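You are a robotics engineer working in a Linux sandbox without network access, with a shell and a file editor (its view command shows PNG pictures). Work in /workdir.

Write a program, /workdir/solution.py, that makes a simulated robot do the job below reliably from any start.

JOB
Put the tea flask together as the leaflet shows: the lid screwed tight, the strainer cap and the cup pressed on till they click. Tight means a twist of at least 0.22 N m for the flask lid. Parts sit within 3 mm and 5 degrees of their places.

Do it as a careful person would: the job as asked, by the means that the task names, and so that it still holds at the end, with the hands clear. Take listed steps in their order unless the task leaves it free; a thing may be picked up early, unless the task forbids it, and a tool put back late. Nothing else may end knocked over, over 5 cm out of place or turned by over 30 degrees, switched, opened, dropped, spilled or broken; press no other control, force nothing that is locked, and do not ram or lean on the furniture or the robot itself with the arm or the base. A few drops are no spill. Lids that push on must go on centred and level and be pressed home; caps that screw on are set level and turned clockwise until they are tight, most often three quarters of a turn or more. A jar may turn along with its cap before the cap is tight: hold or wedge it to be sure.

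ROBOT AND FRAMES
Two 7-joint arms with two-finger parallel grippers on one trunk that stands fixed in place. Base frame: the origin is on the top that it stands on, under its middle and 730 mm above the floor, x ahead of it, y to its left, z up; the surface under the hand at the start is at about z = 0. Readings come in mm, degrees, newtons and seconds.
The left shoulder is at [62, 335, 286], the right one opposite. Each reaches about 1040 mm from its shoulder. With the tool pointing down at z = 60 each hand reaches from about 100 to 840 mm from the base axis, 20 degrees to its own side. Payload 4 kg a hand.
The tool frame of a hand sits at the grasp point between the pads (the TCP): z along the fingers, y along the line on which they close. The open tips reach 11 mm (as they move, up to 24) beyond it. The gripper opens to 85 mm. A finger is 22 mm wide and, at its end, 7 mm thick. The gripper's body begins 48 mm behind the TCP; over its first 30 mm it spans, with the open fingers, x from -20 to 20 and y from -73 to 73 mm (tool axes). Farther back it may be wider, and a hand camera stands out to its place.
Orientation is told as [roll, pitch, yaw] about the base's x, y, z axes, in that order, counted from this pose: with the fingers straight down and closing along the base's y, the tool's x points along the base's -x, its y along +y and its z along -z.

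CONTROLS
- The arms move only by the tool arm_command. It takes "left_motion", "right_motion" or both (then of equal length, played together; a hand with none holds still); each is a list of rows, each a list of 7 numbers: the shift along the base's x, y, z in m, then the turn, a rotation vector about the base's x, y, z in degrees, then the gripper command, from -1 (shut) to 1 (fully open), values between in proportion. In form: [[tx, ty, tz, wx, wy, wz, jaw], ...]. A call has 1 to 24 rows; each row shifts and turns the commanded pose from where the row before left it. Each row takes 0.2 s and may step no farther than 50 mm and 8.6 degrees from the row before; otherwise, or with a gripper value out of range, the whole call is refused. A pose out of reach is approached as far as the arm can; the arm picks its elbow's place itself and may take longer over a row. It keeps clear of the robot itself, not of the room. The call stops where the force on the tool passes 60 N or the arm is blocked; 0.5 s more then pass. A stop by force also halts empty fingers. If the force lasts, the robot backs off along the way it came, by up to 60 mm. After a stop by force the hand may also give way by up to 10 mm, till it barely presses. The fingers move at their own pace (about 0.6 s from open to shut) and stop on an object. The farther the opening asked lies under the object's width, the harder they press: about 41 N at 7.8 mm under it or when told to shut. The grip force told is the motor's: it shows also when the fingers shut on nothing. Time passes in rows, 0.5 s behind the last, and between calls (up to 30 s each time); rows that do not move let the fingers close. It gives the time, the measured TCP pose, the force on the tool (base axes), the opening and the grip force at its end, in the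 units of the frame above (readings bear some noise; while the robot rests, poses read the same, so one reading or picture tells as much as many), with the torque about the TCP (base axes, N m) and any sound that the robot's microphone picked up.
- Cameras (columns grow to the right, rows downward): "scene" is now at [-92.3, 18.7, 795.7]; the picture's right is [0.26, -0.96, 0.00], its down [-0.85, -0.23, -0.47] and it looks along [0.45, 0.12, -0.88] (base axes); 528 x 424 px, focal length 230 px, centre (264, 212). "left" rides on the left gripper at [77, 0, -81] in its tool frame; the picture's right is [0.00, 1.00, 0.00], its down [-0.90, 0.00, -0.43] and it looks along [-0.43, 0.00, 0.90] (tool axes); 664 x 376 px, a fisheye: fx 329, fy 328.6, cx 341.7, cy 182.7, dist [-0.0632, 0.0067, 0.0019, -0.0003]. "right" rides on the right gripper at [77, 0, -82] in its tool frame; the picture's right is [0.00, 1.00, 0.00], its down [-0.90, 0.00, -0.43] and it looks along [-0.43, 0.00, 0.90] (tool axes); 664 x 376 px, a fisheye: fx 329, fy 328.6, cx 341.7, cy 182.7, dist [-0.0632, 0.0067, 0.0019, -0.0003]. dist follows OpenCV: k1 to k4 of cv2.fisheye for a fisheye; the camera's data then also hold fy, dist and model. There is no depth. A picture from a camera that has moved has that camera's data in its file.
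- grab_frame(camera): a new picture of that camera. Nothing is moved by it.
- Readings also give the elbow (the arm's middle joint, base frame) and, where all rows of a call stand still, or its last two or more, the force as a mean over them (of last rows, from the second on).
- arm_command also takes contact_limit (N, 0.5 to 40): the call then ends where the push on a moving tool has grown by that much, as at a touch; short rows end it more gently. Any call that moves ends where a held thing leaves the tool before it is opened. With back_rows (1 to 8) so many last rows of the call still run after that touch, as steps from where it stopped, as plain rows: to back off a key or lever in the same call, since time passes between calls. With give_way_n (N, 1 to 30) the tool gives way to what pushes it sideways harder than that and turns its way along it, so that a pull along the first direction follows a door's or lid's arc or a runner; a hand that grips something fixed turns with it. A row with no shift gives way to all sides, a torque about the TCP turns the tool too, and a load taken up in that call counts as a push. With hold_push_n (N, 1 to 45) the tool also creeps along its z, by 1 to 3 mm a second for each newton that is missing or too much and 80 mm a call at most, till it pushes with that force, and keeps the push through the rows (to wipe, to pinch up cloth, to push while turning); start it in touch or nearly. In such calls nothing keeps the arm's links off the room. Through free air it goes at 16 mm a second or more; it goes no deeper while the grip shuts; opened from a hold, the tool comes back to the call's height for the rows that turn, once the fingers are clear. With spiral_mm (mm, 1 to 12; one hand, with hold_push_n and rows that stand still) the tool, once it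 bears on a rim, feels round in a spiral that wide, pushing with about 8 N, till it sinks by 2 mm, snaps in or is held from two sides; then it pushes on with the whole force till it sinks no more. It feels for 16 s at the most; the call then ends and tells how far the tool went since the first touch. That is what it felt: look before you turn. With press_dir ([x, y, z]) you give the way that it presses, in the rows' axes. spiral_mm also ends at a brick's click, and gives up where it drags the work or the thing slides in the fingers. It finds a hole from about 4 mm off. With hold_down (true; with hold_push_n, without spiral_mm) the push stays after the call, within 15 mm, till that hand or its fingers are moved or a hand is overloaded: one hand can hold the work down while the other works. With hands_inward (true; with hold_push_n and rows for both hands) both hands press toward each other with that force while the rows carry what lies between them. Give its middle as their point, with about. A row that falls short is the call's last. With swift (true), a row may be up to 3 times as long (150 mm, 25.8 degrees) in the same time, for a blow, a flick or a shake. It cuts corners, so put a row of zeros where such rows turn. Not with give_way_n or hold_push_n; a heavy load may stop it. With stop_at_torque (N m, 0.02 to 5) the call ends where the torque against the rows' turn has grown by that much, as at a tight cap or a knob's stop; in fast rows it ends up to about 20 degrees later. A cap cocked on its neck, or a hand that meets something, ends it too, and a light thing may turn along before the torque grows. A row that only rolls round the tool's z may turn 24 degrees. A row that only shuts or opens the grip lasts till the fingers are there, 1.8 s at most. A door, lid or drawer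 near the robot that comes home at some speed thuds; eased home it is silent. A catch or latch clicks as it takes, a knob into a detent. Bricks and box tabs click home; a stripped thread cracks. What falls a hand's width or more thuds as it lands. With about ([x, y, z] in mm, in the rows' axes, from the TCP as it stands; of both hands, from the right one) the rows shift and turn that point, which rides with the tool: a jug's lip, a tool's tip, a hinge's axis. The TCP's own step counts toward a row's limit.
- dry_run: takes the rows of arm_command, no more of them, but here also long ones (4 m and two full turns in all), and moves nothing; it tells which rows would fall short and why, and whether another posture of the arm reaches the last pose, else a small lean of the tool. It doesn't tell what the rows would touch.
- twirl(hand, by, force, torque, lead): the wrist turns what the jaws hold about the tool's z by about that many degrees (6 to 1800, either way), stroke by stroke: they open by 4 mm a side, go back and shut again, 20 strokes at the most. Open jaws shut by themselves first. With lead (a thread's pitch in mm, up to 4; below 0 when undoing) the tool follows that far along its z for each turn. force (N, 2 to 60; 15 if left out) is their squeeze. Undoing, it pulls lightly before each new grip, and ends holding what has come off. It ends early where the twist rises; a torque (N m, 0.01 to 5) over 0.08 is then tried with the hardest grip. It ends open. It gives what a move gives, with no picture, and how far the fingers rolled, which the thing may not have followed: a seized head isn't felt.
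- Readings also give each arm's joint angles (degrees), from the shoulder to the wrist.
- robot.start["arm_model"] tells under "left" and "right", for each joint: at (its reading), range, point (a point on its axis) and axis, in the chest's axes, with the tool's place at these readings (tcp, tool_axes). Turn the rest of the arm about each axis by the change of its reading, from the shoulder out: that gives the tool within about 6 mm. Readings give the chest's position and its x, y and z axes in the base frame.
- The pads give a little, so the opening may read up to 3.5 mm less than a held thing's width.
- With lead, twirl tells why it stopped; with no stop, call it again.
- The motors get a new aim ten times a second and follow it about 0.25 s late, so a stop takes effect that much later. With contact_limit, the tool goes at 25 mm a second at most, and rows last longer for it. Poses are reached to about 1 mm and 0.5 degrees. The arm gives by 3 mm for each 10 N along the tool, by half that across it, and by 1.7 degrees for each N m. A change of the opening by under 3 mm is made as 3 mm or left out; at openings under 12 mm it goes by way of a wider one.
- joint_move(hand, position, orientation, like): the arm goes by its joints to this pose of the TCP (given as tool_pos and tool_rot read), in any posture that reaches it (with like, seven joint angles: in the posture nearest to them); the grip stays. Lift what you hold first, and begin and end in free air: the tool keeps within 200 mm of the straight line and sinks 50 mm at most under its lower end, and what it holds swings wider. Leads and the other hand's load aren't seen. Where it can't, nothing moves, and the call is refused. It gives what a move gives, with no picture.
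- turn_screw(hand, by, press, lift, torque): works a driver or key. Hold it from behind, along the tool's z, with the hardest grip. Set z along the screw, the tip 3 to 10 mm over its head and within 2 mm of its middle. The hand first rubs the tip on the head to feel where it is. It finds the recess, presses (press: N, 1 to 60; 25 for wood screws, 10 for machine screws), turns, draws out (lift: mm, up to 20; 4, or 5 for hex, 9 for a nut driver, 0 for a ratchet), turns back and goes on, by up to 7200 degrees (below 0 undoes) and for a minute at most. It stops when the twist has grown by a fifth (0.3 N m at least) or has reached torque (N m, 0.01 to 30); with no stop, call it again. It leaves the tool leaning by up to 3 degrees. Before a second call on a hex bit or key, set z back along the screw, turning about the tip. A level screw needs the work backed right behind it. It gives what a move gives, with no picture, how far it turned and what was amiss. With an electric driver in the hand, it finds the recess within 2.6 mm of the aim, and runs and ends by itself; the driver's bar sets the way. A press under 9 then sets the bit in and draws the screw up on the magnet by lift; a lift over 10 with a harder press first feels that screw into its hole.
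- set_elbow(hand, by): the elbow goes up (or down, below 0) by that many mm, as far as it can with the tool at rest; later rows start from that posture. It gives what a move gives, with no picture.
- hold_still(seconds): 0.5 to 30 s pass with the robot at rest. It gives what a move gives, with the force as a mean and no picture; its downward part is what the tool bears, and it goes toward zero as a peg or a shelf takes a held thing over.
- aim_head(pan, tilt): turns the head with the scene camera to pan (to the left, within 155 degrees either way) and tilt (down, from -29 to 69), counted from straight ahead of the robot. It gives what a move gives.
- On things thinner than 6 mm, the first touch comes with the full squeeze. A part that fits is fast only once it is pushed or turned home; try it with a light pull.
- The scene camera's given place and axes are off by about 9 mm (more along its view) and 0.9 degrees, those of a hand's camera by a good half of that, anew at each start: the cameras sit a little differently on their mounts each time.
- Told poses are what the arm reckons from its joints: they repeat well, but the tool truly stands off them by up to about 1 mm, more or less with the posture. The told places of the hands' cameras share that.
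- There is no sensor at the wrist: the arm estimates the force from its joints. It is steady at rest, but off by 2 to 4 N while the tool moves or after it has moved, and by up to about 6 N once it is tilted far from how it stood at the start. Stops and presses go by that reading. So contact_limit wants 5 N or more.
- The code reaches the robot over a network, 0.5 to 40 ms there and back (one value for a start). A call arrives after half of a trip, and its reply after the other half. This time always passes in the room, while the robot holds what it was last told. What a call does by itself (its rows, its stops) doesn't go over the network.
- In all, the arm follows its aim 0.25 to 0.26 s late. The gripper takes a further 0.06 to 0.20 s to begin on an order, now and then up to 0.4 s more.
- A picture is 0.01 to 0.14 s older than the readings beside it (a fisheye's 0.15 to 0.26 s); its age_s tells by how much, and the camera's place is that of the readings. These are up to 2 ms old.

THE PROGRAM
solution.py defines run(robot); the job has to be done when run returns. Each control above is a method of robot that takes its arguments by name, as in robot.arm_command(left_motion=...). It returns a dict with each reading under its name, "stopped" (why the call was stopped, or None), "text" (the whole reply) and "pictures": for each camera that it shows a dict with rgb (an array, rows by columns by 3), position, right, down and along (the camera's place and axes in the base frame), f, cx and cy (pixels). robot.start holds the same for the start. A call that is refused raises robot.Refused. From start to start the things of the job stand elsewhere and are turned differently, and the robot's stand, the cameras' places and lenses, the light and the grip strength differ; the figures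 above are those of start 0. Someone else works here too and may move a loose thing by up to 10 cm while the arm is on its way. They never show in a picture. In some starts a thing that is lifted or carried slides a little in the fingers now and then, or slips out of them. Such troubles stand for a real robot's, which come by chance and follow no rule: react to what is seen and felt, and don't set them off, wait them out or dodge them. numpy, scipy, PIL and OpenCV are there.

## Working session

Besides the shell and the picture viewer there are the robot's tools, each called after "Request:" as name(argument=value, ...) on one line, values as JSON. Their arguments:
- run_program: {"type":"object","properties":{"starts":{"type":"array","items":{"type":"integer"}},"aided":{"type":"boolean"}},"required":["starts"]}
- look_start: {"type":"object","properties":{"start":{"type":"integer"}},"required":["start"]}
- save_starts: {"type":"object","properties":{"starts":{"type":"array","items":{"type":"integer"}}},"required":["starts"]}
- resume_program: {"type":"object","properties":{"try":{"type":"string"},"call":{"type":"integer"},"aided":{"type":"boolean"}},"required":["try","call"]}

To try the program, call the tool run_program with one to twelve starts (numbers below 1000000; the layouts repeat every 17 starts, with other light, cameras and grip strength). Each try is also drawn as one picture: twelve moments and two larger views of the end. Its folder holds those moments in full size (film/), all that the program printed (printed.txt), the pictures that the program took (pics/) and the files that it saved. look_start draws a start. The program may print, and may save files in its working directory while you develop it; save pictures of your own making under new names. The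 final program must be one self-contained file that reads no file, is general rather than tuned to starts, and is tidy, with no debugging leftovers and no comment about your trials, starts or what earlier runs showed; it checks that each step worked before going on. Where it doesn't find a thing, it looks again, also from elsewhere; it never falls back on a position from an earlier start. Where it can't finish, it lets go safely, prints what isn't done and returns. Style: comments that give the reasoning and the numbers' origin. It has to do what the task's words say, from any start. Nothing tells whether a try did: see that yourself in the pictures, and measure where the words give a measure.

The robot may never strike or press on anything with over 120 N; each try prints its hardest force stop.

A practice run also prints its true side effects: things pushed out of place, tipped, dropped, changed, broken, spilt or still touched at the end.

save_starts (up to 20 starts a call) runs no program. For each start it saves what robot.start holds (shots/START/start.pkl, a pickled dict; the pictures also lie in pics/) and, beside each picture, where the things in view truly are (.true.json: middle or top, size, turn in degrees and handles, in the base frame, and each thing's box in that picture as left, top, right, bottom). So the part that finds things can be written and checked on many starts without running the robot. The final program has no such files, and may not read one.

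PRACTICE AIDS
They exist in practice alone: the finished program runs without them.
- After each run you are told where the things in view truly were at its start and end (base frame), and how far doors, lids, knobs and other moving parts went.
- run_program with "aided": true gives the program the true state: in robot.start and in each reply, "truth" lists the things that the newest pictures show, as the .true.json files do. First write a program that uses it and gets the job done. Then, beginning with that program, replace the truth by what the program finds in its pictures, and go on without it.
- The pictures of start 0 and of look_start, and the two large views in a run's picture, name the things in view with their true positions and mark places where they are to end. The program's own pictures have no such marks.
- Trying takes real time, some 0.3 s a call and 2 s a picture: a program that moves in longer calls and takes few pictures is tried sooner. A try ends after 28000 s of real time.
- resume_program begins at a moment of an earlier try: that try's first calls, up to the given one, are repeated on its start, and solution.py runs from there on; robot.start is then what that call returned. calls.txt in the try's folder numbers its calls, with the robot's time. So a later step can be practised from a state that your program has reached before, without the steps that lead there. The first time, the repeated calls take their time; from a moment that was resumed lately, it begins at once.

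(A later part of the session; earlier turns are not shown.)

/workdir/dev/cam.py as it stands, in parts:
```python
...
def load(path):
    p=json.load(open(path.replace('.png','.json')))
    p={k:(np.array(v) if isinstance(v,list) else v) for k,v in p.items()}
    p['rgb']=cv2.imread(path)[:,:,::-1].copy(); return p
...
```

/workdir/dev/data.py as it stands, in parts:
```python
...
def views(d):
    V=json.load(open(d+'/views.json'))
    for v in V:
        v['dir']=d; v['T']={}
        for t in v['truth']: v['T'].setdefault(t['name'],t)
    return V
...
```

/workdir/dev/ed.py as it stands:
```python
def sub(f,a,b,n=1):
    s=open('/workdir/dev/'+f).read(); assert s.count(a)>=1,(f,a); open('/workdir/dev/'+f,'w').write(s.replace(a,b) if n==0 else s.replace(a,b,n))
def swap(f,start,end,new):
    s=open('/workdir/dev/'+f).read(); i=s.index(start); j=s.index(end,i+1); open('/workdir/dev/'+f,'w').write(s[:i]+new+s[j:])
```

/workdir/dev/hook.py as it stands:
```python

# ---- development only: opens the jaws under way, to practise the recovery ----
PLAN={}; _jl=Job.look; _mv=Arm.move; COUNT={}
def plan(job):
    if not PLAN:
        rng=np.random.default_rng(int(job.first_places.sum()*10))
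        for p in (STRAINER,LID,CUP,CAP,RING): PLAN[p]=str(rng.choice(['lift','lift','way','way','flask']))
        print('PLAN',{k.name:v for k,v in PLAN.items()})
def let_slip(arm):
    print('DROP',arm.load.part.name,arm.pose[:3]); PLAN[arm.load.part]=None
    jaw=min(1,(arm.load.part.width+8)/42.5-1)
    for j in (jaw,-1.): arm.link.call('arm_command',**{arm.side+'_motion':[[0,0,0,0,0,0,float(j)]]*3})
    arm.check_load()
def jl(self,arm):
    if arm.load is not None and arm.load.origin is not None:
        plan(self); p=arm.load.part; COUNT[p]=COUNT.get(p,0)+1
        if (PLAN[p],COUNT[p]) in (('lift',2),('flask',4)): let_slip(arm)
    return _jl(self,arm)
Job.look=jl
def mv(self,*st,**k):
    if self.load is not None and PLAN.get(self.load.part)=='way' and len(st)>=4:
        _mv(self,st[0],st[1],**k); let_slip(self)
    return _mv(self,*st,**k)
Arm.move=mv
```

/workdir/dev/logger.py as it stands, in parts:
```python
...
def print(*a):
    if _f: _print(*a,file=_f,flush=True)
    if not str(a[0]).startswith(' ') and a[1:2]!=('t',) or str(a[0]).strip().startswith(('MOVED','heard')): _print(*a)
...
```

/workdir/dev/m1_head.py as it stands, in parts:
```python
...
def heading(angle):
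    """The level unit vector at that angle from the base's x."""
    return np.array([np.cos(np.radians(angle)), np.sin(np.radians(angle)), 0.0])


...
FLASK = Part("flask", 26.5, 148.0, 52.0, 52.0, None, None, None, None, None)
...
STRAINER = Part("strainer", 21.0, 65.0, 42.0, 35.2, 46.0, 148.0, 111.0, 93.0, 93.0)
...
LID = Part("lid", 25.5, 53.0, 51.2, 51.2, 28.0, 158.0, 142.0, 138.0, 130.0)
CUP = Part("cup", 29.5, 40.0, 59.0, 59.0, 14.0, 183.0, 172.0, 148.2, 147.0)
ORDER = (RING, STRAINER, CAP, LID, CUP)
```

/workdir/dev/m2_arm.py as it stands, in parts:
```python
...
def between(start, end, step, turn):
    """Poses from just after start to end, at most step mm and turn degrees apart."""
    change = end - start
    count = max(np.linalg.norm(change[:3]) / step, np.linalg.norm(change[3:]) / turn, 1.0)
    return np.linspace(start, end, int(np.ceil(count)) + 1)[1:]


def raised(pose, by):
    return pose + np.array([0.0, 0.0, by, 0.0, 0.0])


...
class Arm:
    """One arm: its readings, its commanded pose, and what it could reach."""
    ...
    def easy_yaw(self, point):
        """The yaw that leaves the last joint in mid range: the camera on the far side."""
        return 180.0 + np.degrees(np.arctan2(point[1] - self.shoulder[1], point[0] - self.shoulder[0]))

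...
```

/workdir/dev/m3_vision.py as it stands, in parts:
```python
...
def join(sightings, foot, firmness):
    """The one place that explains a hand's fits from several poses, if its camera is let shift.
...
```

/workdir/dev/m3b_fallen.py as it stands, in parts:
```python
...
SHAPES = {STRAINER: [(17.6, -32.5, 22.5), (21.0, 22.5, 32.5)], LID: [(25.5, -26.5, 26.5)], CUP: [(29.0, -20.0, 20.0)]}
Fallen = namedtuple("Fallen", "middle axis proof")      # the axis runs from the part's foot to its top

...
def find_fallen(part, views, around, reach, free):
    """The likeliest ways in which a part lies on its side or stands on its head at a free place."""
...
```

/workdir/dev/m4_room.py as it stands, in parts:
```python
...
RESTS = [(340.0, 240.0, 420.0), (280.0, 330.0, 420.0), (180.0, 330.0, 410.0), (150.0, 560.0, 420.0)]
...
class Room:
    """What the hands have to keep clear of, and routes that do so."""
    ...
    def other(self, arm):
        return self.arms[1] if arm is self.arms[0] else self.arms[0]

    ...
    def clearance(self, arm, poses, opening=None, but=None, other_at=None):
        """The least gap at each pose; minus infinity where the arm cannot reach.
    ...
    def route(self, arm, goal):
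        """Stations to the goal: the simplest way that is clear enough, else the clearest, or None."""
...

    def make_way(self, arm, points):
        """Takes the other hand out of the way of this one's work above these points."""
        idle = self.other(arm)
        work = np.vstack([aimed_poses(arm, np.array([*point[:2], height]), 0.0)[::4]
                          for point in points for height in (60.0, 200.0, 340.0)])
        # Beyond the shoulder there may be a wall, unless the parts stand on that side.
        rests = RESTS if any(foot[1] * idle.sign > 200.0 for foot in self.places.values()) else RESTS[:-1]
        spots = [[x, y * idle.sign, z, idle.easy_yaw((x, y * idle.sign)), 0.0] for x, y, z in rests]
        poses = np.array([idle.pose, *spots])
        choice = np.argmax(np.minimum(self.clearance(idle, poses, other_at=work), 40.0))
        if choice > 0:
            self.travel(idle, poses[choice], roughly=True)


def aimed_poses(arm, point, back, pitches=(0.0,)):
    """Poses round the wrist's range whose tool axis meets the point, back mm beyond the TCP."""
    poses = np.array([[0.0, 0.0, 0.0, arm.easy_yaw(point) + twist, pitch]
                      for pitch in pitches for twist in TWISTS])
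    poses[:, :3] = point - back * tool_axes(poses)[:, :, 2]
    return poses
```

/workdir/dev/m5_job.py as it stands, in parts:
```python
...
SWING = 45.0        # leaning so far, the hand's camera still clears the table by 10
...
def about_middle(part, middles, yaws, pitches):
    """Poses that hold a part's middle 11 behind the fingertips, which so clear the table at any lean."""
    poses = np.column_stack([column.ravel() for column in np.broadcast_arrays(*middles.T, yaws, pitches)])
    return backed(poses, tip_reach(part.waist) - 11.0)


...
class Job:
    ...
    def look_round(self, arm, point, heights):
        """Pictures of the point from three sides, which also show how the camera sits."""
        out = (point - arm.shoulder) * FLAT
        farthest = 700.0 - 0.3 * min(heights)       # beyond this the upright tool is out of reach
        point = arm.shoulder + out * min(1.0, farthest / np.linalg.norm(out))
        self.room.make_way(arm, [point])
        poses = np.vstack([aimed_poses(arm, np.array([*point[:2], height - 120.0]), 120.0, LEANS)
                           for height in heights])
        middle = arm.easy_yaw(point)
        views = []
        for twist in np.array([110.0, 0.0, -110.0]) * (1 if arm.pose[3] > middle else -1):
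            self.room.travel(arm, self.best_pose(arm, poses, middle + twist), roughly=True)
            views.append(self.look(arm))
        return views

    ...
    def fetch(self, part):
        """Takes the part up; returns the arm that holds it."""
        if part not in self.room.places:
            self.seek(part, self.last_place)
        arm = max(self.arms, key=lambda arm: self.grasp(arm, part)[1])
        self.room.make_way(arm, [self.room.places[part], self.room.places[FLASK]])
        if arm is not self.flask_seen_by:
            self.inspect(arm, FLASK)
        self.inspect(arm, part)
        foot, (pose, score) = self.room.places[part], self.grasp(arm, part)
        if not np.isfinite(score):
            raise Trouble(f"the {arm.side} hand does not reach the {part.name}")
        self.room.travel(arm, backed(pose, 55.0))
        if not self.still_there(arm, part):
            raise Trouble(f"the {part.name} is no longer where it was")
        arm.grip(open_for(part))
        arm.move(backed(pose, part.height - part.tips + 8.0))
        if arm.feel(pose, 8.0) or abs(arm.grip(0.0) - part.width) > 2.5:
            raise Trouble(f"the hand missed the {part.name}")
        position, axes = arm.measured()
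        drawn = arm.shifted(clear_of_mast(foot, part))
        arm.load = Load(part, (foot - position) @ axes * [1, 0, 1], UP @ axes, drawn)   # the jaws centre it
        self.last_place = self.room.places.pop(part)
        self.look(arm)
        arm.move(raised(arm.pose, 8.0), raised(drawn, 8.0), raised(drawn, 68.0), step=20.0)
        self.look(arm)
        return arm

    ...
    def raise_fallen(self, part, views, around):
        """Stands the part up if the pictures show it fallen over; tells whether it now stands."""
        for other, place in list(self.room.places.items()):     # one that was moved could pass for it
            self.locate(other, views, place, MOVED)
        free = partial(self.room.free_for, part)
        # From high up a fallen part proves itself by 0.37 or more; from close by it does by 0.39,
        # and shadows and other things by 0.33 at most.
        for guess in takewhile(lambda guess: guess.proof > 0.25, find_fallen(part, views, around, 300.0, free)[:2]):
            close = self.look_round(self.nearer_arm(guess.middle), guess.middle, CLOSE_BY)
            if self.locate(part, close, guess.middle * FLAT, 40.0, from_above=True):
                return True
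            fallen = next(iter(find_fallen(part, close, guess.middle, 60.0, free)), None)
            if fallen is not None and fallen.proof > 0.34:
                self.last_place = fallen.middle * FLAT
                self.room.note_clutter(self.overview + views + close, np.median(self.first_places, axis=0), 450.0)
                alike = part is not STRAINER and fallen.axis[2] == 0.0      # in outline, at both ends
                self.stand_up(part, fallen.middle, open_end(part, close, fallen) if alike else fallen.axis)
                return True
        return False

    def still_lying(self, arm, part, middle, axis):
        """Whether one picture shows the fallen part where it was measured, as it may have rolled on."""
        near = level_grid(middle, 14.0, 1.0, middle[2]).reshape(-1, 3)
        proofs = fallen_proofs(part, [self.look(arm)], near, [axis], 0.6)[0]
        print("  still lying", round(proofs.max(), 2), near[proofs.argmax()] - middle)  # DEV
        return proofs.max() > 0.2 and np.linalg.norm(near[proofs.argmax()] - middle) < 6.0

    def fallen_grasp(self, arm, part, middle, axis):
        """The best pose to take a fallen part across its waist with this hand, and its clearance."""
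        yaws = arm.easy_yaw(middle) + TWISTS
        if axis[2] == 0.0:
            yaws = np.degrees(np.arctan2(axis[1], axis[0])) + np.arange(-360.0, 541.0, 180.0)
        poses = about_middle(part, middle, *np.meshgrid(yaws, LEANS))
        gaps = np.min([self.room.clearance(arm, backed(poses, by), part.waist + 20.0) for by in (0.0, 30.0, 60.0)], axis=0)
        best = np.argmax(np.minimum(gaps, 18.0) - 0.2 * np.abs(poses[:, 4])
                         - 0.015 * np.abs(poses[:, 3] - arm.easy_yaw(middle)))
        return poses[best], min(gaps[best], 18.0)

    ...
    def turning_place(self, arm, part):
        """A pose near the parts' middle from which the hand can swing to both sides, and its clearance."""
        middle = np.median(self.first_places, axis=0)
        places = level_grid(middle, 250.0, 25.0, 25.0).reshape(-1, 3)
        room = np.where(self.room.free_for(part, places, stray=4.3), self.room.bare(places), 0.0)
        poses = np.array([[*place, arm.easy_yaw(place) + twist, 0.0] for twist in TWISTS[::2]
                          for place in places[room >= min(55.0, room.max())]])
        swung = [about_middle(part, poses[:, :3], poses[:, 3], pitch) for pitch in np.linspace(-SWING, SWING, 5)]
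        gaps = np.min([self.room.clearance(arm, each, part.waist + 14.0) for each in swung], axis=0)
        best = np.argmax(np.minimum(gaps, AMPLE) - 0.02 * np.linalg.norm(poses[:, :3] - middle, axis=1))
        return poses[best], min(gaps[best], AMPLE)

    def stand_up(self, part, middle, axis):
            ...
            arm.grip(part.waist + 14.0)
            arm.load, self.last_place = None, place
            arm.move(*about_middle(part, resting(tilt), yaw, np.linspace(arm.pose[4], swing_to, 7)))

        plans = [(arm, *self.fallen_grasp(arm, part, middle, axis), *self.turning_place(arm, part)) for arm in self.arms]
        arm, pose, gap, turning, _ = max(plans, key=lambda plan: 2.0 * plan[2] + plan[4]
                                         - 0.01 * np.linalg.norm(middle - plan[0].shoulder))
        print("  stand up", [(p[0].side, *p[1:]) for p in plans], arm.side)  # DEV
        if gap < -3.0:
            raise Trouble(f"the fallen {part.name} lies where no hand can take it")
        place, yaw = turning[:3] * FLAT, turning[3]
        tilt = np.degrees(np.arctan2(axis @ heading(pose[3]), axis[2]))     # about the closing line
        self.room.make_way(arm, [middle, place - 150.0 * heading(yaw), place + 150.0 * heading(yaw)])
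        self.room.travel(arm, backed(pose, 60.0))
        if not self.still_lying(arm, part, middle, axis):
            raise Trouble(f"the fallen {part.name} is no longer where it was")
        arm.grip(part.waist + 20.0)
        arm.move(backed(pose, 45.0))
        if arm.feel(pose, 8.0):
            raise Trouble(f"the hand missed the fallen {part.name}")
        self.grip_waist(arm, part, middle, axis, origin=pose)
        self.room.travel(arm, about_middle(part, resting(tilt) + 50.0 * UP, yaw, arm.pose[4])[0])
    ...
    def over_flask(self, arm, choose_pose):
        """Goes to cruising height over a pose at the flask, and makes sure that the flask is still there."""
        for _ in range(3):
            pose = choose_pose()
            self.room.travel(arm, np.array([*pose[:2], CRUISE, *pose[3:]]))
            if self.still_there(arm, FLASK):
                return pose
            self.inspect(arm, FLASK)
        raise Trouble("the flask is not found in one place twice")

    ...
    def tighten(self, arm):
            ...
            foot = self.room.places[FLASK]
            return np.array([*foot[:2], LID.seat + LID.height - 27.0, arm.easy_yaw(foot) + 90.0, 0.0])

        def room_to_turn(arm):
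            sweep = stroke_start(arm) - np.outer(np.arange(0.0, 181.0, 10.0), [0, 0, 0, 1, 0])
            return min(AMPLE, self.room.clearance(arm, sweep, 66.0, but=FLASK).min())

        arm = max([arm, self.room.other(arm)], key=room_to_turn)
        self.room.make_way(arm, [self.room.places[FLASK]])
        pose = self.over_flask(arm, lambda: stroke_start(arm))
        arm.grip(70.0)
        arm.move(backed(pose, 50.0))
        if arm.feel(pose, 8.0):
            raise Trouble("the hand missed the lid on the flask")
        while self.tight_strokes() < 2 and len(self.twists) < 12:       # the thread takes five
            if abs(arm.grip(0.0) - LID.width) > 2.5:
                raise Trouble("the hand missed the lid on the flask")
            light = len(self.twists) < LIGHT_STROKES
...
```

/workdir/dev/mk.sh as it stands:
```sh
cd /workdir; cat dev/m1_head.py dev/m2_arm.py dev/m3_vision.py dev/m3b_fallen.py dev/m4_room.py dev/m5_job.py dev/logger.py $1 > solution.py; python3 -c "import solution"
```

```bash
cd /workdir && grep -E "fallen|stand up|still lying|Trying|DROP|Not done|unroll" runs/033_start5/log.txt runs/033_start13/log.txt | cut -d: -f2- | cut -c1-250
```

```text
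DROP seal ring [ 274.7 -108.2  250. ]
Trying again: the seal ring slipped out of the fingers.
DROP strainer [348.1  -9.1 250. ]
Trying again: the strainer slipped out of the fingers.
    find 52 locate/raise_fallen cup [-0.7 -2.  -0. ] 0.82/2 d3.3
    find 52 locate/raise_fallen strainer cap [-1.7 -0.3 -0. ] 0.77/2 d3.3
    find 52 locate/raise_fallen lid [-0.8 -0.6 -0. ] 0.83/3 (0.24/2 [505  -2]) d3.3
    find 52 locate/raise_fallen flask [-1.5 -0.2  0.1] 0.58/3 d3.3
    fallen 52 strainer 0.41 [513.1   8.9] 12; 0.29 [493.1  11.9] inv; 0.24 [ 368.1 -133.1] -87; ([516.0, 6.0, 19.0], 87) 3s
    find 55 locate/raise_fallen strainer NONE d3.6
    fallen 55 strainer 0.34 [515.1   5.9] -168; 0.18 [495.1  -0.1] inv; 0.15 [531.1   8.9] inv; ([516.0, 6.0, 19.0], 87) 1s
    find 58 locate/raise_fallen strainer NONE d3.6
    fallen 58 strainer 0.31 [516.1   5.9] -168; 0.18 [530.1   9.9] inv; 0.18 [499.1  -5.1] inv; ([516.0, 6.0, 19.0], 87) 0s
    find 61 locate/raise_fallen cup [-1.7 -1.  -0. ] 0.79/2 d3.3
    find 61 locate/raise_fallen strainer cap [-2.4  0.4 -0. ] 0.81/3 d3.2
    find 61 locate/raise_fallen lid [-1.2  0.3  0. ] 0.80/3 (0.37/3 [519   6]) d3.2
    find 61 locate/raise_fallen flask [-3.1  0.6 -0. ] 0.61/2 d3.2
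    fallen 61 strainer 0.30 [515.    6.2] -168; 0.27 [257.  -56.8] 0; 0.26 [206.  -81.8] 159; ([516.0, 6.0, 19.0], 87) 3s
    find 64 locate/raise_fallen strainer NONE 0.09/1 d3.6
    fallen 64 strainer 0.34 [515.    6.2] -168; 0.18 [492.   -1.8] inv; 0.16 [528.    5.2] inv; ([516.0, 6.0, 19.0], 87) 1s
    find 67 locate/raise_fallen strainer NONE d3.2
    fallen 67 strainer 0.21 [ 314.  -107.8] -15; 0.16 [ 292.  -103.8] -27; 0.15 [321.  -16.8] -21; ([516.0, 6.0, 19.0], 87) 1s
    find 70 locate/raise_fallen cup [-0.5 -0.6 -0. ] 0.82/2 d3.2
    find 70 locate/raise_fallen strainer cap [-1.1  0.6 -0. ] 0.80/3 d3.2
    find 70 locate/raise_fallen lid [-0.2  1.1  0.1] 0.63/2 (0.20/1 [513   5]) d3.2
    find 70 locate/raise_fallen flask [-1.1  0.8  0. ] 0.58/3 d3.2
    fallen 70 strainer 0.40 [514.3   7.1] 18; 0.28 [476.3 -16.9] 72; 0.25 [280.3  11.1] 156; ([516.0, 6.0, 19.0], 87) 3s
    find 73 locate/raise_fallen strainer NONE 0.18/2 d3.6
    fallen 73 strainer 0.34 [515.3   6.1] -168; 0.17 [528.3   6.1] inv; 0.16 [495.3  -0.9] inv; ([516.0, 6.0, 19.0], 87) 0s
  stand up [('left', array([518.7,   6.8,  30.5, 192. , -17. ]), np.float64(-4.350647585814436), array([ 280. , -182.9,   25. ,    3.2,    0. ]), 25.0), ('right', array([518.7,   6.8,  30.5, 192. , -17. ]), np.float64(-4.350647585814436), array([155.
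Trying again: the fallen strainer lies where no hand can take it.
    find 79 locate/raise_fallen cup [ 0.2 -0.6 -0. ] 0.80/2 d3.4
    find 79 locate/raise_fallen strainer cap [-0.5 -0.6 -0. ] 0.75/2 d3.4
    find 79 locate/raise_fallen lid [-0.1  0.  -0. ] 0.79/3 (0.41/3 [522   4]) d3.4
    find 79 locate/raise_fallen flask [-1.8 -0.8 -0. ] 0.58/2 d3.4
    fallen 79 strainer 0.32 [514.3  12.1] -171; 0.31 [ 397.3 -143.9] -147; 0.29 [259.3 -73.9] 18; ([516.0, 6.0, 19.0], 87) 2s
    find 82 locate/raise_fallen strainer NONE 0.09/1 d3.4
    fallen 82 strainer 0.38 [515.3   6.1] -168; 0.17 [510.3  -5.9] inv; 0.16 [533.3  10.1] inv; ([516.0, 6.0, 19.0], 87) 1s
  stand up [('left', array([518.7,   6.8,  30.5, 192. , -17. ]), np.float64(-3.720940857816224), array([ 255. , -182.9,   25. ,  -19.2,    0. ]), 25.0), ('right', array([518.7,   6.8,  30.5, 192. , -17. ]), np.float64(-3.720940857816224), array([155.
Trying again: the fallen strainer lies where no hand can take it.
    find 88 locate/raise_fallen cup [ 0.1 -0.8 -0. ] 0.80/2 d3.4
    find 88 locate/raise_fallen strainer cap [-0.8 -0.9 -0. ] 0.74/2 d3.4
    find 88 locate/raise_fallen lid [-0.1 -0.2 -0. ] 0.79/3 (0.42/3 [522   3]) d3.4
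    find 88 locate/raise_fallen flask [-2.1 -1.2 -0. ] 0.58/2 d3.4
    fallen 88 strainer 0.33 [514.3  12.1] -171; 0.30 [ 396.3 -143.9] -144; 0.29 [260.3 -73.9] 21; ([516.0, 6.0, 19.0], 87) 3s
    find 91 locate/raise_fallen strainer NONE 0.08/1 d3.4
    fallen 91 strainer 0.38 [515.3   6.1] -168; 0.16 [532.3  10.1] inv; 0.15 [493.3  -2.9] inv; ([516.0, 6.0, 19.0], 87) 1s
  stand up [('left', array([518.7,   6.8,  30.5, 192. , -17. ]), np.float64(-3.6131325502662612), array([ 255. , -182.9,   25. ,  -19.2,    0. ]), 25.0), ('right', array([518.7,   6.8,  30.5, 192. , -17. ]), np.float64(-3.6131325502662612), array([40
Trying again: the fallen strainer lies where no hand can take it.
    find 97 locate/raise_fallen cup [ 0.2 -0.8 -0. ] 0.79/2 d3.4
    find 97 locate/raise_fallen strainer cap [-0.9 -1.  -0. ] 0.75/2 d3.4
    find 97 locate/raise_fallen lid [-0.2 -0.1 -0. ] 0.78/3 (0.40/3 [522   3]) d3.4
    find 97 locate/raise_fallen flask [-2.3 -1.1 -0. ] 0.57/2 d3.4
    fallen 97 strainer 0.33 [514.3  12.1] -171; 0.31 [ 394.3 -141.9] -135; 0.28 [260.3 -73.9] 21; ([516.0, 6.0, 19.0], 87) 2s
    find 100 locate/raise_fallen strainer NONE 0.09/1 d3.4
    fallen 100 strainer 0.36 [515.3   6.1] -165; 0.15 [527.3   7.1] inv; 0.14 [494.3  -4.9] inv; ([516.0, 6.0, 19.0], 87) 1s
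  stand up [('left', array([518.6,   7. ,  30.5, 195. , -17. ]), np.float64(-2.2002711012542377), array([ 255. , -182.9,   25. ,  -19.2,    0. ]), 25.0), ('right', array([518.6,   7. ,  30.5, 195. , -17. ]), np.float64(-2.2002711012542377), array([40
  still lying 0.63 [-2.  0.  0.]
DROP strainer cap [ 370.7 -161.4  101.7]
Trying again: the strainer cap slipped out of the fingers.
Trying again: the strainer cap is no longer where it was.
DROP lid [399.2 -53.5 250. ]
Trying again: the lid slipped out of the fingers.
    find 158 locate/raise_fallen cup [-0.7 -1.3 -0.1] 0.68/2 d2.8
    find 158 locate/raise_fallen flask [-2.   0.6  0.1] 0.67/3 d2.8
    fallen 158 lid 0.66 [ 504.2 -164.5] inv; 0.53 [ 500.2 -163.5] 132; 0.36 [ 511.2 -186.5] 102; ([505.0, -166.0, 27.0], 180) 2s
    find 161 locate/raise_fallen lid NONE 0.58/3 d2.8
    fallen 161 lid 0.69 [ 504.2 -164.5] inv; 0.29 [ 498.2 -164.5] -90; 0.28 [ 504.2 -169.5] -33; ([505.0, -166.0, 27.0], 180) 0s
  stand up [('left', array([ 504.2, -164.5,   36. ,  131.9,    0. ]), 18.0, array([ 405. , -132.9,   25. ,   56.7,    0. ]), 25.0), ('right', array([ 504.2, -164.5,   36. ,  180.4,    0. ]), 18.0, array([ 430. , -132.9,   25. ,   78. ,    0. ]), 25.0
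  still lying 0.48 [0. 0. 0.]
DROP cup [ 435.1 -124.2  250. ]
Trying again: the cup slipped out of the fingers.
Trying again: the hand missed the seal ring.
DROP seal ring [171.4  77.8  90. ]
Trying again: the seal ring slipped out of the fingers.
DROP strainer [188.1 214.8 135.9]
Trying again: the strainer slipped out of the fingers.
    find 57 locate/raise_fallen cup [-0.5 -1.1 -0.1] 0.71/2 d3.1
    find 57 locate/raise_fallen strainer cap [ 0.6  0.  -0. ] 0.77/3 d3.1
    find 57 locate/raise_fallen lid [ 0.8 -0.2  0. ] 0.65/3 (0.28/2 [234 192]) d3.1
    find 57 locate/raise_fallen flask [ 1.  -1.1  0. ] 0.56/2 d3.1
    fallen 57 strainer 0.27 [240.1 189.8] -27; 0.25 [387.1 387.8] 39; 0.24 [ 71.1 -11.2] -114; ([240.0, 189.0, 20.0], 86) 3s
    find 60 locate/raise_fallen strainer NONE 0.10/1 d3.1
    fallen 60 strainer 0.45 [240.1 188.8] -27; 0.18 [257.1 196.8] inv; 0.17 [226.1 196.8] inv; ([240.0, 189.0, 20.0], 86) 1s
  stand up [('left', array([241.7, 188. ,  30.9, 153. ,  -9. ]), np.float64(-10.279830555182372), array([308.9, -21.6,  25. , 255.3,   0. ]), np.float64(11.108684171377242)), ('right', array([237. , 190.4,  30.5, 333. , -17. ]), np.float64(1.49940852
  still lying 0.6 [ 2. -1.  0.]
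DROP strainer cap [207.8 155.9 250. ]
Trying again: the strainer cap slipped out of the fingers.
  unroll left [ -74.3  -13.  -128.5  102.5  -10.5   69.8  -94.1]
  unrolled [  64.8    5.    -2.4   84.2    0.5   90.7 -110.3]
DROP lid [245.6 110.5 250. ]
Trying again: the lid slipped out of the fingers.
    find 112 locate/raise_fallen cup [-0.9 -0.6 -0. ] 0.77/2 d2.9
    find 112 locate/raise_fallen flask [0.5 0.3 0.1] 0.67/3 d2.9
    fallen 112 lid 0.67 [275.6 138.5] 42; 0.42 [285.6 127.5] 39; 0.32 [-47.4 306.5] 90; ([276.0, 139.0, 26.0], 90) 2s
    find 115 locate/raise_fallen lid NONE 0.13/1 d2.9
    fallen 115 lid 0.68 [275.6 138.5] -138; 0.30 [287.6 127.5] 48; 0.26 [285.6 128.5] inv; ([276.0, 139.0, 26.0], 90) 0s
  stand up [('left', array([275.6, 138.5,  35.1, 222. ,   0. ]), 18.0, array([308.9, -21.6,  25. , 255.3,   0. ]), np.float64(11.674780965951115)), ('right', array([275.6, 138.5,  35.1, 222. ,   0. ]), 18.0, array([283.9, 128.4,  25. , 114. ,   0. ])
Trying again: the right hand has no way to [276. 139.  95.].
  unroll left [-70.6  -6.2 -77.4  86.3  -5.9  95.3  11. ]
  unrolled [  4.7  -2.2 -12.3  91.6  -0.3  90.7   1.1]
    find 121 locate/raise_fallen cup [-0.7 -0.8 -0. ] 0.80/2 d2.9
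    find 121 locate/raise_fallen flask [0.7 0.1 0.1] 0.68/2 d2.9
    fallen 121 lid 0.58 [275.6 139.5] -138; 0.36 [285.6 126.5] 42; 0.33 [285.6 127.5] inv; ([276.0, 139.0, 26.0], 90) 2s
    find 124 locate/raise_fallen lid NONE 0.24/2 d2.9
    fallen 124 lid 0.69 [275.6 138.5] -138; 0.29 [286.6 127.5] 45; 0.27 [285.6 125.5] inv; ([276.0, 139.0, 26.0], 90) 0s
  stand up [('left', array([275.6, 138.5,  35.1, 222. ,   0. ]), 18.0, array([308.9, -21.6,  25. , 255.3,   0. ]), np.float64(13.521304266798907)), ('right', array([275.6, 138.5,  35.1, 222. ,   0. ]), 18.0, array([283.9, 128.4,  25. , 114. ,   0. ])
Trying again: the right hand has no way to [276. 139.  95.].
  unroll left [ -74.5  -13.9 -127.5  104.1  -12.2   67.8  -92.1]
  unrolled [  63.8    5.3   -2.6   84.    -0.1   90.6 -109.3]
    find 130 locate/raise_fallen cup [-0.6 -1.  -0. ] 0.79/2 d2.9
    find 130 locate/raise_fallen flask [ 0.8 -0.   0.1] 0.68/2 d2.9
    fallen 130 lid 0.60 [275.6 138.5] -138; 0.36 [286.6 126.5] -135; 0.33 [286.6 127.5] inv; ([276.0, 139.0, 26.0], 90) 2s
    find 133 locate/raise_fallen lid NONE 0.09/1 d2.9
    fallen 133 lid 0.66 [275.6 138.5] -138; 0.30 [286.6 127.5] -135; 0.25 [283.6 127.5] inv; ([276.0, 139.0, 26.0], 90) 0s
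  stand up [('left', array([275.6, 138.5,  35.1, 222. ,   0. ]), 18.0, array([308.9, -21.6,  25. , 255.3,   0. ]), np.float64(13.417919561726393)), ('right', array([275.6, 138.5,  35.1, 222. ,   0. ]), 18.0, array([283.9, 128.4,  25. , 114. ,   0. ])
Trying again: the right hand has no way to [276. 139.  95.].
  unroll left [ -84.6  -11.5 -141.6  104.3   -7.6   66.6  -97.4]
  unrolled [  63.5    5.1   -3.8   84.2    0.5   90.4 -110.1]
    find 139 locate/raise_fallen cup [-0.7 -1.2 -0.1] 0.80/2 d2.9
    find 139 locate/raise_fallen flask [ 0.6 -0.1  0.1] 0.68/2 d2.9
    fallen 139 lid 0.57 [275.6 138.5] 42; 0.36 [283.6 129.5] inv; 0.36 [285.6 126.5] -138; ([276.0, 139.0, 26.0], 90) 2s
    find 142 locate/raise_fallen lid NONE 0.11/1 d2.9
    fallen 142 lid 0.67 [276.6 138.5] -138; 0.28 [286.6 127.5] -135; 0.26 [284.6 125.5] inv; ([276.0, 139.0, 26.0], 90) 0s
  stand up [('left', array([276.6, 138.5,  35.1, 222. ,   0. ]), 18.0, array([308.9, -21.6,  25. , 255.3,   0. ]), np.float64(13.54402136373404)), ('right', array([276.6, 138.5,  35.1, 222. ,   0. ]), 18.0, array([283.9, 128.4,  25. , 114. ,   0. ]),
Trying again: the right hand has no way to [277. 139.  95.].
  unroll left [ -82.6  -12.2 -138.8  104.    -8.6   66.9  -96.4]
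  unrolled [  63.3    5.2   -3.7   84.     0.4   90.7 -110.1]
    find 148 locate/raise_fallen cup [-0.8 -1.  -0. ] 0.79/2 d2.9
    find 148 locate/raise_fallen flask [ 0.6 -0.1  0.1] 0.67/2 d2.9
    fallen 148 lid 0.57 [275.6 138.5] -138; 0.39 [285.6 127.5] inv; 0.34 [286.6 126.5] -135; ([276.0, 139.0, 26.0], 90) 2s
    find 151 locate/raise_fallen lid NONE 0.11/1 d2.9
    fallen 151 lid 0.66 [275.6 138.5] -138; 0.29 [285.6 127.5] 42; 0.26 [285.6 129.5] inv; ([276.0, 139.0, 26.0], 90) 0s
  stand up [('left', array([275.6, 138.5,  35.1, 222. ,   0. ]), 18.0, array([308.9, -21.6,  25. , 255.3,   0. ]), np.float64(13.596292090709632)), ('right', array([275.6, 138.5,  35.1, 222. ,   0. ]), 18.0, array([283.9, 128.4,  25. , 114. ,   0. ])
Not done: the right hand has no way to [276. 139.  95.]. Still to be fitted: lid, cup.
```

```bash
cd /workdir && cat > dev/fake.py <<'E'
import json,sys,time
exec(''.join(open('/workdir/dev/'+f).read() for f in ('m1_head.py','m2_arm.py','m3_vision.py','m3b_fallen.py','m4_room.py','m5_job.py')))
np.set_printoptions(precision=1,suppress=True,linewidth=170)
PARTS={p.name:p for p in (FLASK,*ORDER)}
def fake(run,n):
    V=json.load(open(f'/workdir/runs/{run}/views.json')); job=Job.__new__(Job); job.arms=[]
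    for side in ('left','right'):
        a=Arm.__new__(Arm); a.side=side; a.sign=1. if side=='left' else -1.; a.shoulder=np.array([60.,330*a.sign,286.]); a.opening=85.; a.load=None
        a.pose=np.array([v for v in V[:n+1] if v['side']==side][-1]['pose']); job.arms.append(a)
    job.room=Room(job.arms); job.room.places={PARTS[k]:np.array(p) for k,p in V[n]['places'].items()}; job.V=V
    return job
E
python3 - <<'E'
exec(open('/workdir/dev/fake.py').read())
j=fake('033_start13',115); L,R=j.arms; print(L.pose,R.pose); j.room.flask_top=174
for x,y,z in RESTS:
    L.pose=np.array([x,y,z,L.easy_yaw((x,y)),0.]); g=np.array([275.6,138.5,95.1,222,0])
    print(L.pose, j.room.clearance(R,np.array([g,raised(g,155)]),other_at=L.pose[None]), j.room.route(R,g))
for v in j.V[108:119]: print(v['n'],v['side'],np.array(v['pose']),np.array(v['q']),v['tag'][:3])
E
grep -n "" runs/033_start13/calls.txt | sed -n '425,450p' | cut -c1-150
```

```text
[275.6 138.5 200.   28.4   0. ] [197.9   6.2 254.  357.7   0. ]
[340.  240.  420.  162.2   0. ] [ 18.1 -14. ] None
[280. 330. 420. 180.   0.] [44.8 45.4] [array([197.9,   6.2, 254. , 357.7,   0. ]), array([236.7,  72.4, 254. , 289.9,   0. ]), array([275.6, 138.5, 254. , 222. ,   0. ]), array([275.6, 138.5,  95.1, 222. ,   0. ])]
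[180. 330. 410. 180.   0.] [44.8 47.6] [array([197.9,   6.2, 254. , 357.7,   0. ]), array([236.7,  72.4, 254. , 289.9,   0. ]), array([275.6, 138.5, 254. , 222. ,   0. ]), array([275.6, 138.5,  95.1, 222. ,   0. ])]
[150.  560.  420.  248.6   0. ] [44.8 47.6] [array([197.9,   6.2, 254. , 357.7,   0. ]), array([236.7,  72.4, 254. , 289.9,   0. ]), array([275.6, 138.5, 254. , 222. ,   0. ]), array([275.6, 138.5,  95.1, 222. ,   0. ])]
108 left [198.3   6.5 263.  113.1   0. ] [ 51.9   9.9 -17.5 104.5   3.6  66.2  -3.7] ['jl', 'look_round', 'seen_on_flask']
109 left [198.3   6.5 263.    3.1   0. ] [ 38.2  11.4 -33.8 104.4   7.2  66.1 102.7] ['jl', 'look_round', 'seen_on_flask']
110 left [245.6 110.5 340.   20.2   0. ] [ 23.7  -2.7 -24.  102.7  -1.1  79.4 112.7] ['jl', 'look_round', 'seek']
111 left [245.6 110.5 340.  130.2   0. ] [ 20.2  -2.4 -27.6 102.4  -0.9  79.8   2.2] ['jl', 'look_round', 'seek']
112 left [245.6 110.5 340.  240.2   0. ] [  16.5   -2.5  -30.8  102.4   -1.3   79.7 -107.1] ['jl', 'look_round', 'seek']
113 left [275.6 138.5 200.  248.4   0. ] [  15.4    7.4  -28.2  121.7    4.2   51.9 -114.2] ['jl', 'look_round', 'raise_fallen']
114 left [275.6 138.5 200.  138.4   0. ] [  4.4   9.  -41.5 121.3   7.8  52.3  -8.6] ['jl', 'look_round', 'raise_fallen']
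115 left [275.6 138.5 200.   28.4   0. ] [-12.5  13.4 -62.6 121.4  15.2  53.   93. ] ['jl', 'look_round', 'raise_fallen']
116 left [198.5   6.3 263.  223.2   0. ] [  42.6   10.6  -28.2  104.7    5.3   65.8 -115.3] ['jl', 'look_round', 'seen_on_flask']
117 left [198.5   6.3 263.  113.2   0. ] [ 29.6  13.6 -45.2 103.9  10.5  67.  -11.1] ['jl', 'look_round', 'seen_on_flask']
118 left [198.5   6.3 263.    3.2   0. ] [ 13.3  23.6 -72.8 103.6  23.8  70.8  84.1] ['jl', 'look_round', 'seen_on_flask']
425:425 699.6 s arm_command
426:426 700.7 s hold_still
427:427 700.7 s grab_frame
428:428 704.1 s arm_command
429:429 705.2 s hold_still
430:430 705.2 s grab_frame
431:431 708.6 s arm_command
432:432 709.7 s hold_still
433:433 709.7 s grab_frame
434:434 712.1 s arm_command
435:435 713.1 s hold_still
436:436 713.1 s grab_frame
437:437 716.6 s arm_command
438:438 717.6 s hold_still
439:439 717.6 s grab_frame
440:440 721.1 s arm_command
441:441 722.1 s hold_still
442:442 722.1 s grab_frame
443:443 726.9 s arm_command
444:444 727.9 s hold_still
445:445 727.9 s grab_frame
446:446 731.4 s arm_command
447:447 732.4 s hold_still
448:448 732.4 s grab_frame
449:449 735.9 s arm_command
450:450 736.9 s hold_still
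```

```bash
cd /workdir && cat > /tmp/e4.py <<'E'
import sys; sys.path.insert(0,'/workdir/dev')
from ed import *
J='m5_job.py'
swap('m4_room.py','    def make_way(','        # Beyond the shoulder','''    def make_way(self, arm, work):
        """Takes the other hand out of the way of these poses of this one."""
        idle = self.other(arm)
''')
open('/workdir/dev/m4_room.py','a').write('''

def poses_over(arm, *points):
    """The room that a hand needs to work and look at these places."""
    return np.vstack([aimed_poses(arm, np.array([*point[:2], height]), 0.0)[::4]
                      for point in points for height in (60.0, 200.0, 340.0)])
''')
sub(J,'self.room.make_way(arm, [point])','self.room.make_way(arm, poses_over(arm, point))')
sub(J,'self.room.make_way(arm, [self.room.places[part], self.room.places[FLASK]])','self.room.make_way(arm, poses_over(arm, self.room.places[part], self.room.places[FLASK]))')
sub(J,'''        self.room.make_way(arm, [self.room.places[FLASK]])
''','')
sub(J,'''            pose = choose_pose()
''','''            self.room.make_way(arm, poses_over(arm, self.room.places[FLASK]))
            pose = choose_pose()
''')
sub(J,'''        self.room.make_way(arm, [middle, place - 150.0 * heading(yaw), place + 150.0 * heading(yaw)])
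''','''        swings = about_middle(part, turning[:3], yaw, np.linspace(-SWING, SWING, 5))
        self.room.make_way(arm, np.vstack([swings, pose, between(raised(pose, 220.0), raised(turning, 220.0), 50.0, 45.0)]))
''')
swap(J,'        # From high up a fallen','            close = self.look_round','''        for guess in find_fallen(part, views, around, 300.0, free)[:3]:
            if guess.proof < 0.75 * FALLEN_PROOF[part]:     # from high up it shows less well
                break
''')
sub(J,'fallen.proof > 0.34','fallen.proof > FALLEN_PROOF[part]')
sub(J,'proofs.max() > 0.2 and','proofs.max() > 0.25 and')
sub('m3b_fallen.py','''Fallen = namedtuple''','''# From close by the pale strainer proves itself by 0.3 or more and lid and cup by over 0.55, while
# shadows and neighbours reach two thirds of that.
FALLEN_PROOF = {STRAINER: 0.26, LID: 0.42, CUP: 0.42}
Fallen = namedtuple''')
sub(J,'part.waist + 20.0','part.waist + 14.0',0)
sub(J,'if gap < -3.0:','if gap < -10.0:     # the hand\'s balls are on the ample side, and a neighbour may be brushed')
E
python3 /tmp/e4.py && bash dev/mk.sh dev/hook.py
```

```text
(no output)
```

Request:
run_program(starts=[13,10,3], aided=true)

```text
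start 13: the program ran to its end; ended at 1172 s after 703 calls; force stops 0; side effects: none; picture: runs/034_start13/film.png
truly, at the start (base frame, mm): tea flask middle [198.0, 6.0, 74.0], turned -10.0 degrees; seal ring middle [248.0, 122.0, 5.0], turned -59.0 degrees; tea strainer middle [189.0, 215.0, 33.0], turned -104.0 degrees; strainer cap middle [218.0, 305.0, 11.0], turned 129.0 degrees; flask lid middle [293.0, 215.0, 27.0], turned -79.0 degrees; flask cup middle [87.0, 143.0, 20.0], turned 61.0 degrees; flask leaflet middle [492.0, 216.0, 133.0], turned -74.0 degrees; tall guest glass middle [342.0, -233.0, 50.0], turned 99.0 degrees; guest cup middle [430.0, -233.0, 36.0], turned -86.0 degrees; ventilator leaflet middle [429.0, 800.0, 133.0], turned -90.0 degrees; cracked propeller middle [130.0, 565.0, 16.0], turned -70.0 degrees; dimpled guest glass middle [260.0, -238.0, 28.0], turned 37.0 degrees; guest cup middle [174.0, -233.0, 36.0], turned 111.0 degrees; wire guard middle [130.0, 800.0, 145.0], turned -90.0 degrees; thumb nut middle [130.0, 800.0, 131.0], turned -90.0 degrees; guest cup middle [428.0, -330.0, 36.0], turned 51.0 degrees
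truly, at the end (base frame, mm): tea flask middle [198.0, 7.0, 74.0], turned 33.0 degrees; seal ring middle [198.0, 7.0, 125.0], turned -133.0 degrees; tea strainer middle [199.0, 6.0, 126.0], turned 88.0 degrees; flask lid middle [198.0, 7.0, 156.0], turned -64.0 degrees; flask cup middle [198.0, 7.0, 167.0], turned 41.0 degrees; guest cup middle [174.0, -233.0, 36.0], turned 111.0 degrees; dimpled guest glass middle [260.0, -238.0, 28.0], turned 37.0 degrees; tall guest glass middle [342.0, -233.0, 50.0], turned 99.0 degrees; flask leaflet middle [492.0, 216.0, 133.0], turned -74.0 degrees; guest cup middle [430.0, -233.0, 36.0], turned -86.0 degrees; guest cup middle [261.0, -325.0, 36.0], turned -50.0 degrees; dimpled guest glass middle [175.0, -329.0, 28.0], turned 99.0 degrees; dimpled guest glass middle [345.0, -330.0, 28.0], turned 50.0 degrees
PLAN {'strainer': 'way', 'lid': 'way', 'cup': 'lift', 'strainer cap': 'lift', 'seal ring': 'way'}
DROP seal ring [223.5  64.2 250. ]
Trying again: the seal ring slipped out of the fingers.
    MOVED seal ring [248.0, 122.0, 74.0] -> [225.0, 65.0, 5.0] tilt 0 t 123.8 ['jl', 'look_round', 'seen_on_flask']
DROP strainer [192.9 110.2 250. ]
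Trying again: the strainer slipped out of the fingers.
    MOVED strainer [376.0, -5.0, 20.0] -> [309.0, 77.0, 33.0] tilt 0 t 397.4 ['jl', 'look_round', 'inspect']
DROP strainer cap [217.5 304.8 101.7]
Trying again: the strainer cap slipped out of the fingers.
    MOVED strainer cap [218.0, 306.0, 11.0] -> [215.0, 266.0, 11.0] tilt 0 t 507.7 ['jl', 'look_round', 'seen_on_flask']
DROP lid [245.  110.9 250. ]
Trying again: the lid slipped out of the fingers.
    MOVED lid [292.0, 215.0, 94.0] -> [358.0, 212.0, 26.0] tilt 90 t 677.3 ['jl', 'look_round', 'seen_on_flask']
    MOVED lid [358.0, 212.0, 26.0] -> [283.0, 128.0, 27.0] tilt 0 t 794.8 ['jl', 'look_round', 'inspect']
DROP cup [ 85.8 142.8 101. ]
Trying again: the cup slipped out of the fingers.
The flask is put together.

start 10: the program ran to its end; ended at 511 s after 314 calls; force stops 0; side effects: none; picture: runs/034_start10/film.png
truly, at the start (base frame, mm): tea flask middle [273.0, 377.0, 74.0], turned 9.0 degrees; seal ring middle [193.0, 596.0, 5.0], turned 143.0 degrees; tea strainer middle [227.0, 457.0, 33.0], turned 103.0 degrees; strainer cap middle [188.0, 774.0, 11.0], turned -45.0 degrees; flask lid middle [203.0, 695.0, 27.0], turned 16.0 degrees; flask cup middle [128.0, 495.0, 20.0], turned -166.0 degrees; guest cup middle [428.0, 70.0, 36.0], turned 51.0 degrees; guest set leaflet middle [557.0, -235.0, 160.0], turned -90.0 degrees; dimpled guest glass middle [345.0, 70.0, 28.0], turned 50.0 degrees; guest cup middle [430.0, 167.0, 36.0], turned -86.0 degrees; tall guest glass middle [343.0, 167.0, 50.0], turned 99.0 degrees; guest cup middle [261.0, 75.0, 36.0], turned -50.0 degrees; small tray middle [280.0, -115.0, 9.0], turned -90.0 degrees; dimpled guest glass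 middle [260.0, 162.0, 28.0], turned 37.0 degrees
truly, at the end (base frame, mm): 
PLAN {'strainer': 'lift', 'lid': 'flask', 'cup': 'way', 'strainer cap': 'flask', 'seal ring': 'way'}
DROP seal ring [233.3 485.9 250. ]
Trying again: the seal ring slipped out of the fingers.
    MOVED seal ring [193.0, 595.0, 73.0] -> [238.0, 519.0, 5.0] tilt 180 t 111.5 ['jl', 'look_round', 'seen_on_flask']
Trying again: the hand missed the strainer.
DROP strainer [182.  434.5 138.4]
Trying again: the strainer slipped out of the fingers.
Trying again: the fallen strainer lies where no hand can take it.
Trying again: the fallen strainer lies where no hand can take it.
Trying again: the right hand has no way to [162. 370.  91.].
Not done: the fallen strainer lies where no hand can take it. Still to be fitted: strainer, strainer cap, lid, cup.

start 3: the program ran to its end; ended at 912 s after 578 calls; force stops 0; side effects: none; picture: runs/034_start3/film.png
truly, at the start (base frame, mm): tea flask middle [365.0, -121.0, 74.0], turned 173.0 degrees; seal ring middle [400.0, -45.0, 5.0], turned -170.0 degrees; tea strainer middle [281.0, -97.0, 33.0], turned 129.0 degrees; strainer cap middle [190.0, -240.0, 11.0], turned -68.0 degrees; flask lid middle [455.0, -177.0, 27.0], turned 154.0 degrees; flask cup middle [546.0, -13.0, 20.0], turned -14.0 degrees; flask leaflet middle [462.0, 182.0, 133.0], turned 0.0 degrees; tall guest glass middle [733.0, 42.0, 50.0], turned -171.0 degrees; dimpled guest glass middle [738.0, -40.0, 28.0], turned 127.0 degrees; guest cup middle [733.0, 130.0, 36.0], turned 4.0 degrees; guest cup middle [733.0, -126.0, 36.0], turned -159.0 degrees; guest cup middle [825.0, -39.0, 36.0], turned 40.0 degrees; dimpled guest glass middle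 [830.0, 45.0, 28.0], turned 140.0 degrees; guest cup middle [829.0, 128.0, 36.0], turned 141.0 degrees; dimpled guest glass middle [829.0, -125.0, 28.0], turned -171.0 degrees
truly, at the end (base frame, mm): tea flask middle [366.0, -121.0, 74.0], turned -145.0 degrees; seal ring middle [366.0, -121.0, 125.0], turned -144.0 degrees; tea strainer middle [365.0, -121.0, 126.0], turned -173.0 degrees; strainer cap middle [365.0, -121.0, 164.0], turned 19.0 degrees; flask lid middle [366.0, -121.0, 156.0], turned 136.0 degrees; flask cup middle [366.0, -121.0, 167.0], turned -44.0 degrees; flask leaflet middle [462.0, 182.0, 133.0], turned 0.0 degrees; guest cup middle [733.0, -126.0, 36.0], turned -159.0 degrees
PLAN {'strainer': 'flask', 'lid': 'lift', 'cup': 'way', 'strainer cap': 'way', 'seal ring': 'flask'}
DROP seal ring [ 368.7 -118.3  185.2]
Trying again: the seal ring slipped out of the fingers.
DROP strainer [ 362.3 -123.3  231.2]
Trying again: the strainer slipped out of the fingers.
DROP strainer cap [ 277.4 -180.2  250. ]
Trying again: the strainer cap slipped out of the fingers.
    MOVED strainer cap [190.0, -240.0, 78.0] -> [263.0, -189.0, 11.0] tilt 0 t 275.9 ['jl', 'look_round', 'seen_on_flask']
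DROP lid [ 454.2 -176.8  116.5]
Trying again: the lid slipped out of the fingers.
    MOVED lid [455.0, -175.0, 27.0] -> [416.0, -187.0, 26.0] tilt 90 t 446.2 ['jl', 'look_round', 'seen_on_flask']
    MOVED lid [416.0, -187.0, 26.0] -> [531.0, -159.0, 27.0] tilt 0 t 542.3 ['jl', 'look_round', 'inspect']
    MOVED lid [531.0, -159.0, 27.0] -> [494.0, -111.0, 27.0] tilt 0 t 557.8 ['jl', 'still_there', 'fetch']
Trying again: the lid is no longer where it was.
DROP cup [455.  -66.6 250. ]
Trying again: the cup slipped out of the fingers.
    MOVED cup [547.0, -13.0, 88.0] -> [460.0, -68.0, 20.0] tilt 0 t 813.1 ['jl', 'look_round', 'seen_on_flask']
The flask is put together.
```

```bash
cd /workdir && grep -E "  fallen|stand up|still lying|Trying|DROP|Not done|unroll|STOP" runs/034_start10/log.txt | cut -c1-330 | tail -16; grep -h -E "still lying|  fallen" runs/034_start13/log.txt runs/034_start3/log.txt | cut -c1-160
```

```text
    fallen 58 strainer 0.14 [218.  735.5] inv; 0.12 [229.  776.5] inv; 0.12 [176.  736.5] inv; ([227.0, 456.0, 33.0], 0) 0s
    fallen 61 strainer 0.35 [156.  373.5] -114; 0.20 [145.  369.5] -96; 0.20 [163.  381.5] inv; ([227.0, 456.0, 33.0], 0) 0s
  stand up [('left', array([ 156. ,  373.5,   31.1, -474. ,    0. ]), np.float64(-inf), array([299.2, 794.8,  25. , 192.8,   0. ]), np.float64(19.194904108610572)), ('right', array([155.2, 371.8,  30.9, 246. ,   9. ]), np.float64(-17.659672832726702), array([249.2, 294.8,  25. , 343.1,   0. ]), np.float64(-68.94625352061105))] r
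Trying again: the fallen strainer lies where no hand can take it.
    fallen 67 strainer 0.34 [166.  369.5] -117; 0.33 [131.  172.5] inv; 0.29 [164.  382.5] inv; ([227.0, 456.0, 33.0], 0) 3s
    fallen 70 strainer 0.35 [157.  373.5] -114; 0.20 [164.  382.5] inv; 0.19 [135.  378.5] 66; ([227.0, 456.0, 33.0], 0) 1s
  stand up [('left', array([ 157. ,  373.5,   31.1, -474. ,    0. ]), np.float64(-inf), array([299.2, 794.8,  25. , 192.8,   0. ]), np.float64(19.194904108610572)), ('right', array([156.2, 371.8,  30.9, 246. ,   9. ]), np.float64(-16.663645585760612), array([249.2, 294.8,  25. , 343.1,   0. ]), np.float64(-68.94625352061105))] r
Trying again: the fallen strainer lies where no hand can take it.
    fallen 76 strainer 0.33 [156.  373.5] -114; 0.26 [163.  382.5] inv; 0.22 [131.  172.5] inv; ([227.0, 456.0, 33.0], 0) 3s
    fallen 79 strainer 0.35 [162.  370.5] 72; 0.19 [134.  379.5] 63; 0.19 [165.  385.5] inv; ([227.0, 456.0, 33.0], 0) 1s
  stand up [('left', array([ 162. ,  370.5,   31.1, -288. ,    0. ]), np.float64(-inf), array([299.2, 794.8,  25. , 192.8,   0. ]), np.float64(19.194904108610572)), ('right', array([162. , 370.5,  31.1, 252. ,   0. ]), np.float64(-2.352006092871548), array([249.2, 294.8,  25. , 343.1,   0. ]), np.float64(-68.94625352061105))] ri
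Trying again: the right hand has no way to [162. 370.  91.].
    fallen 85 strainer 0.33 [166.  369.5] -117; 0.24 [162.  381.5] inv; 0.22 [130.  171.5] inv; ([227.0, 456.0, 33.0], 0) 3s
    fallen 88 strainer 0.33 [156.  372.5] -114; 0.22 [163.  382.5] inv; 0.18 [135.  382.5] 63; ([227.0, 456.0, 33.0], 0) 1s
  stand up [('left', array([ 156. ,  372.5,   31.1, -474. ,    0. ]), np.float64(-inf), array([299.2, 794.8,  25. , 192.8,   0. ]), np.float64(19.194904108610572)), ('right', array([155.2, 370.8,  30.9, 246. ,   9. ]), np.float64(-17.61072767585668), array([249.2, 294.8,  25. , 343.1,   0. ]), np.float64(-68.94625352061105))] ri
Not done: the fallen strainer lies where no hand can take it. Still to be fitted: strainer, strainer cap, lid, cup.
    fallen 52 strainer 0.47 [377.9  -5.8] 147; 0.33 [361.9  -0.8] inv; 0.27 [217.9 272.2] 87; ([376.0, -5.0, 20.0], 86) 3s
    fallen 55 strainer 0.35 [375.9  -4.8] 147; 0.16 [366.9   8.2] inv; 0.15 [441.9  24.2] 117; ([376.0, -5.0, 20.0], 86) 1s
  still lying 0.72 [-1.  1.  0.]
    fallen 106 lid 0.50 [359.  211.9] -171; 0.32 [-46.  307.9] -90; 0.31 [ -48.  -118.1] -96; ([358.0, 212.0, 26.0], 90) 2s
    fallen 109 lid 0.57 [358.  211.9] 6; 0.24 [357.  232.9] inv; 0.23 [360.  221.9] inv; ([358.0, 212.0, 26.0], 90) 0s
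  still lying 0.59 [1. 1. 0.]
    fallen 80 lid 0.71 [ 415.2 -186.8] -162; 0.37 [324.2 -62.8] inv; 0.35 [329.2 -59.8] -27; ([416.0, -187.0, 26.0], 90) 2s
    fallen 83 lid 0.69 [ 415.2 -186.8] 18; 0.40 [ 407.2 -170.8] -150; 0.29 [ 413.2 -187.8] inv; ([416.0, -187.0, 26.0], 90) 1s
  still lying 0.73 [-3. -1.  0.]
```

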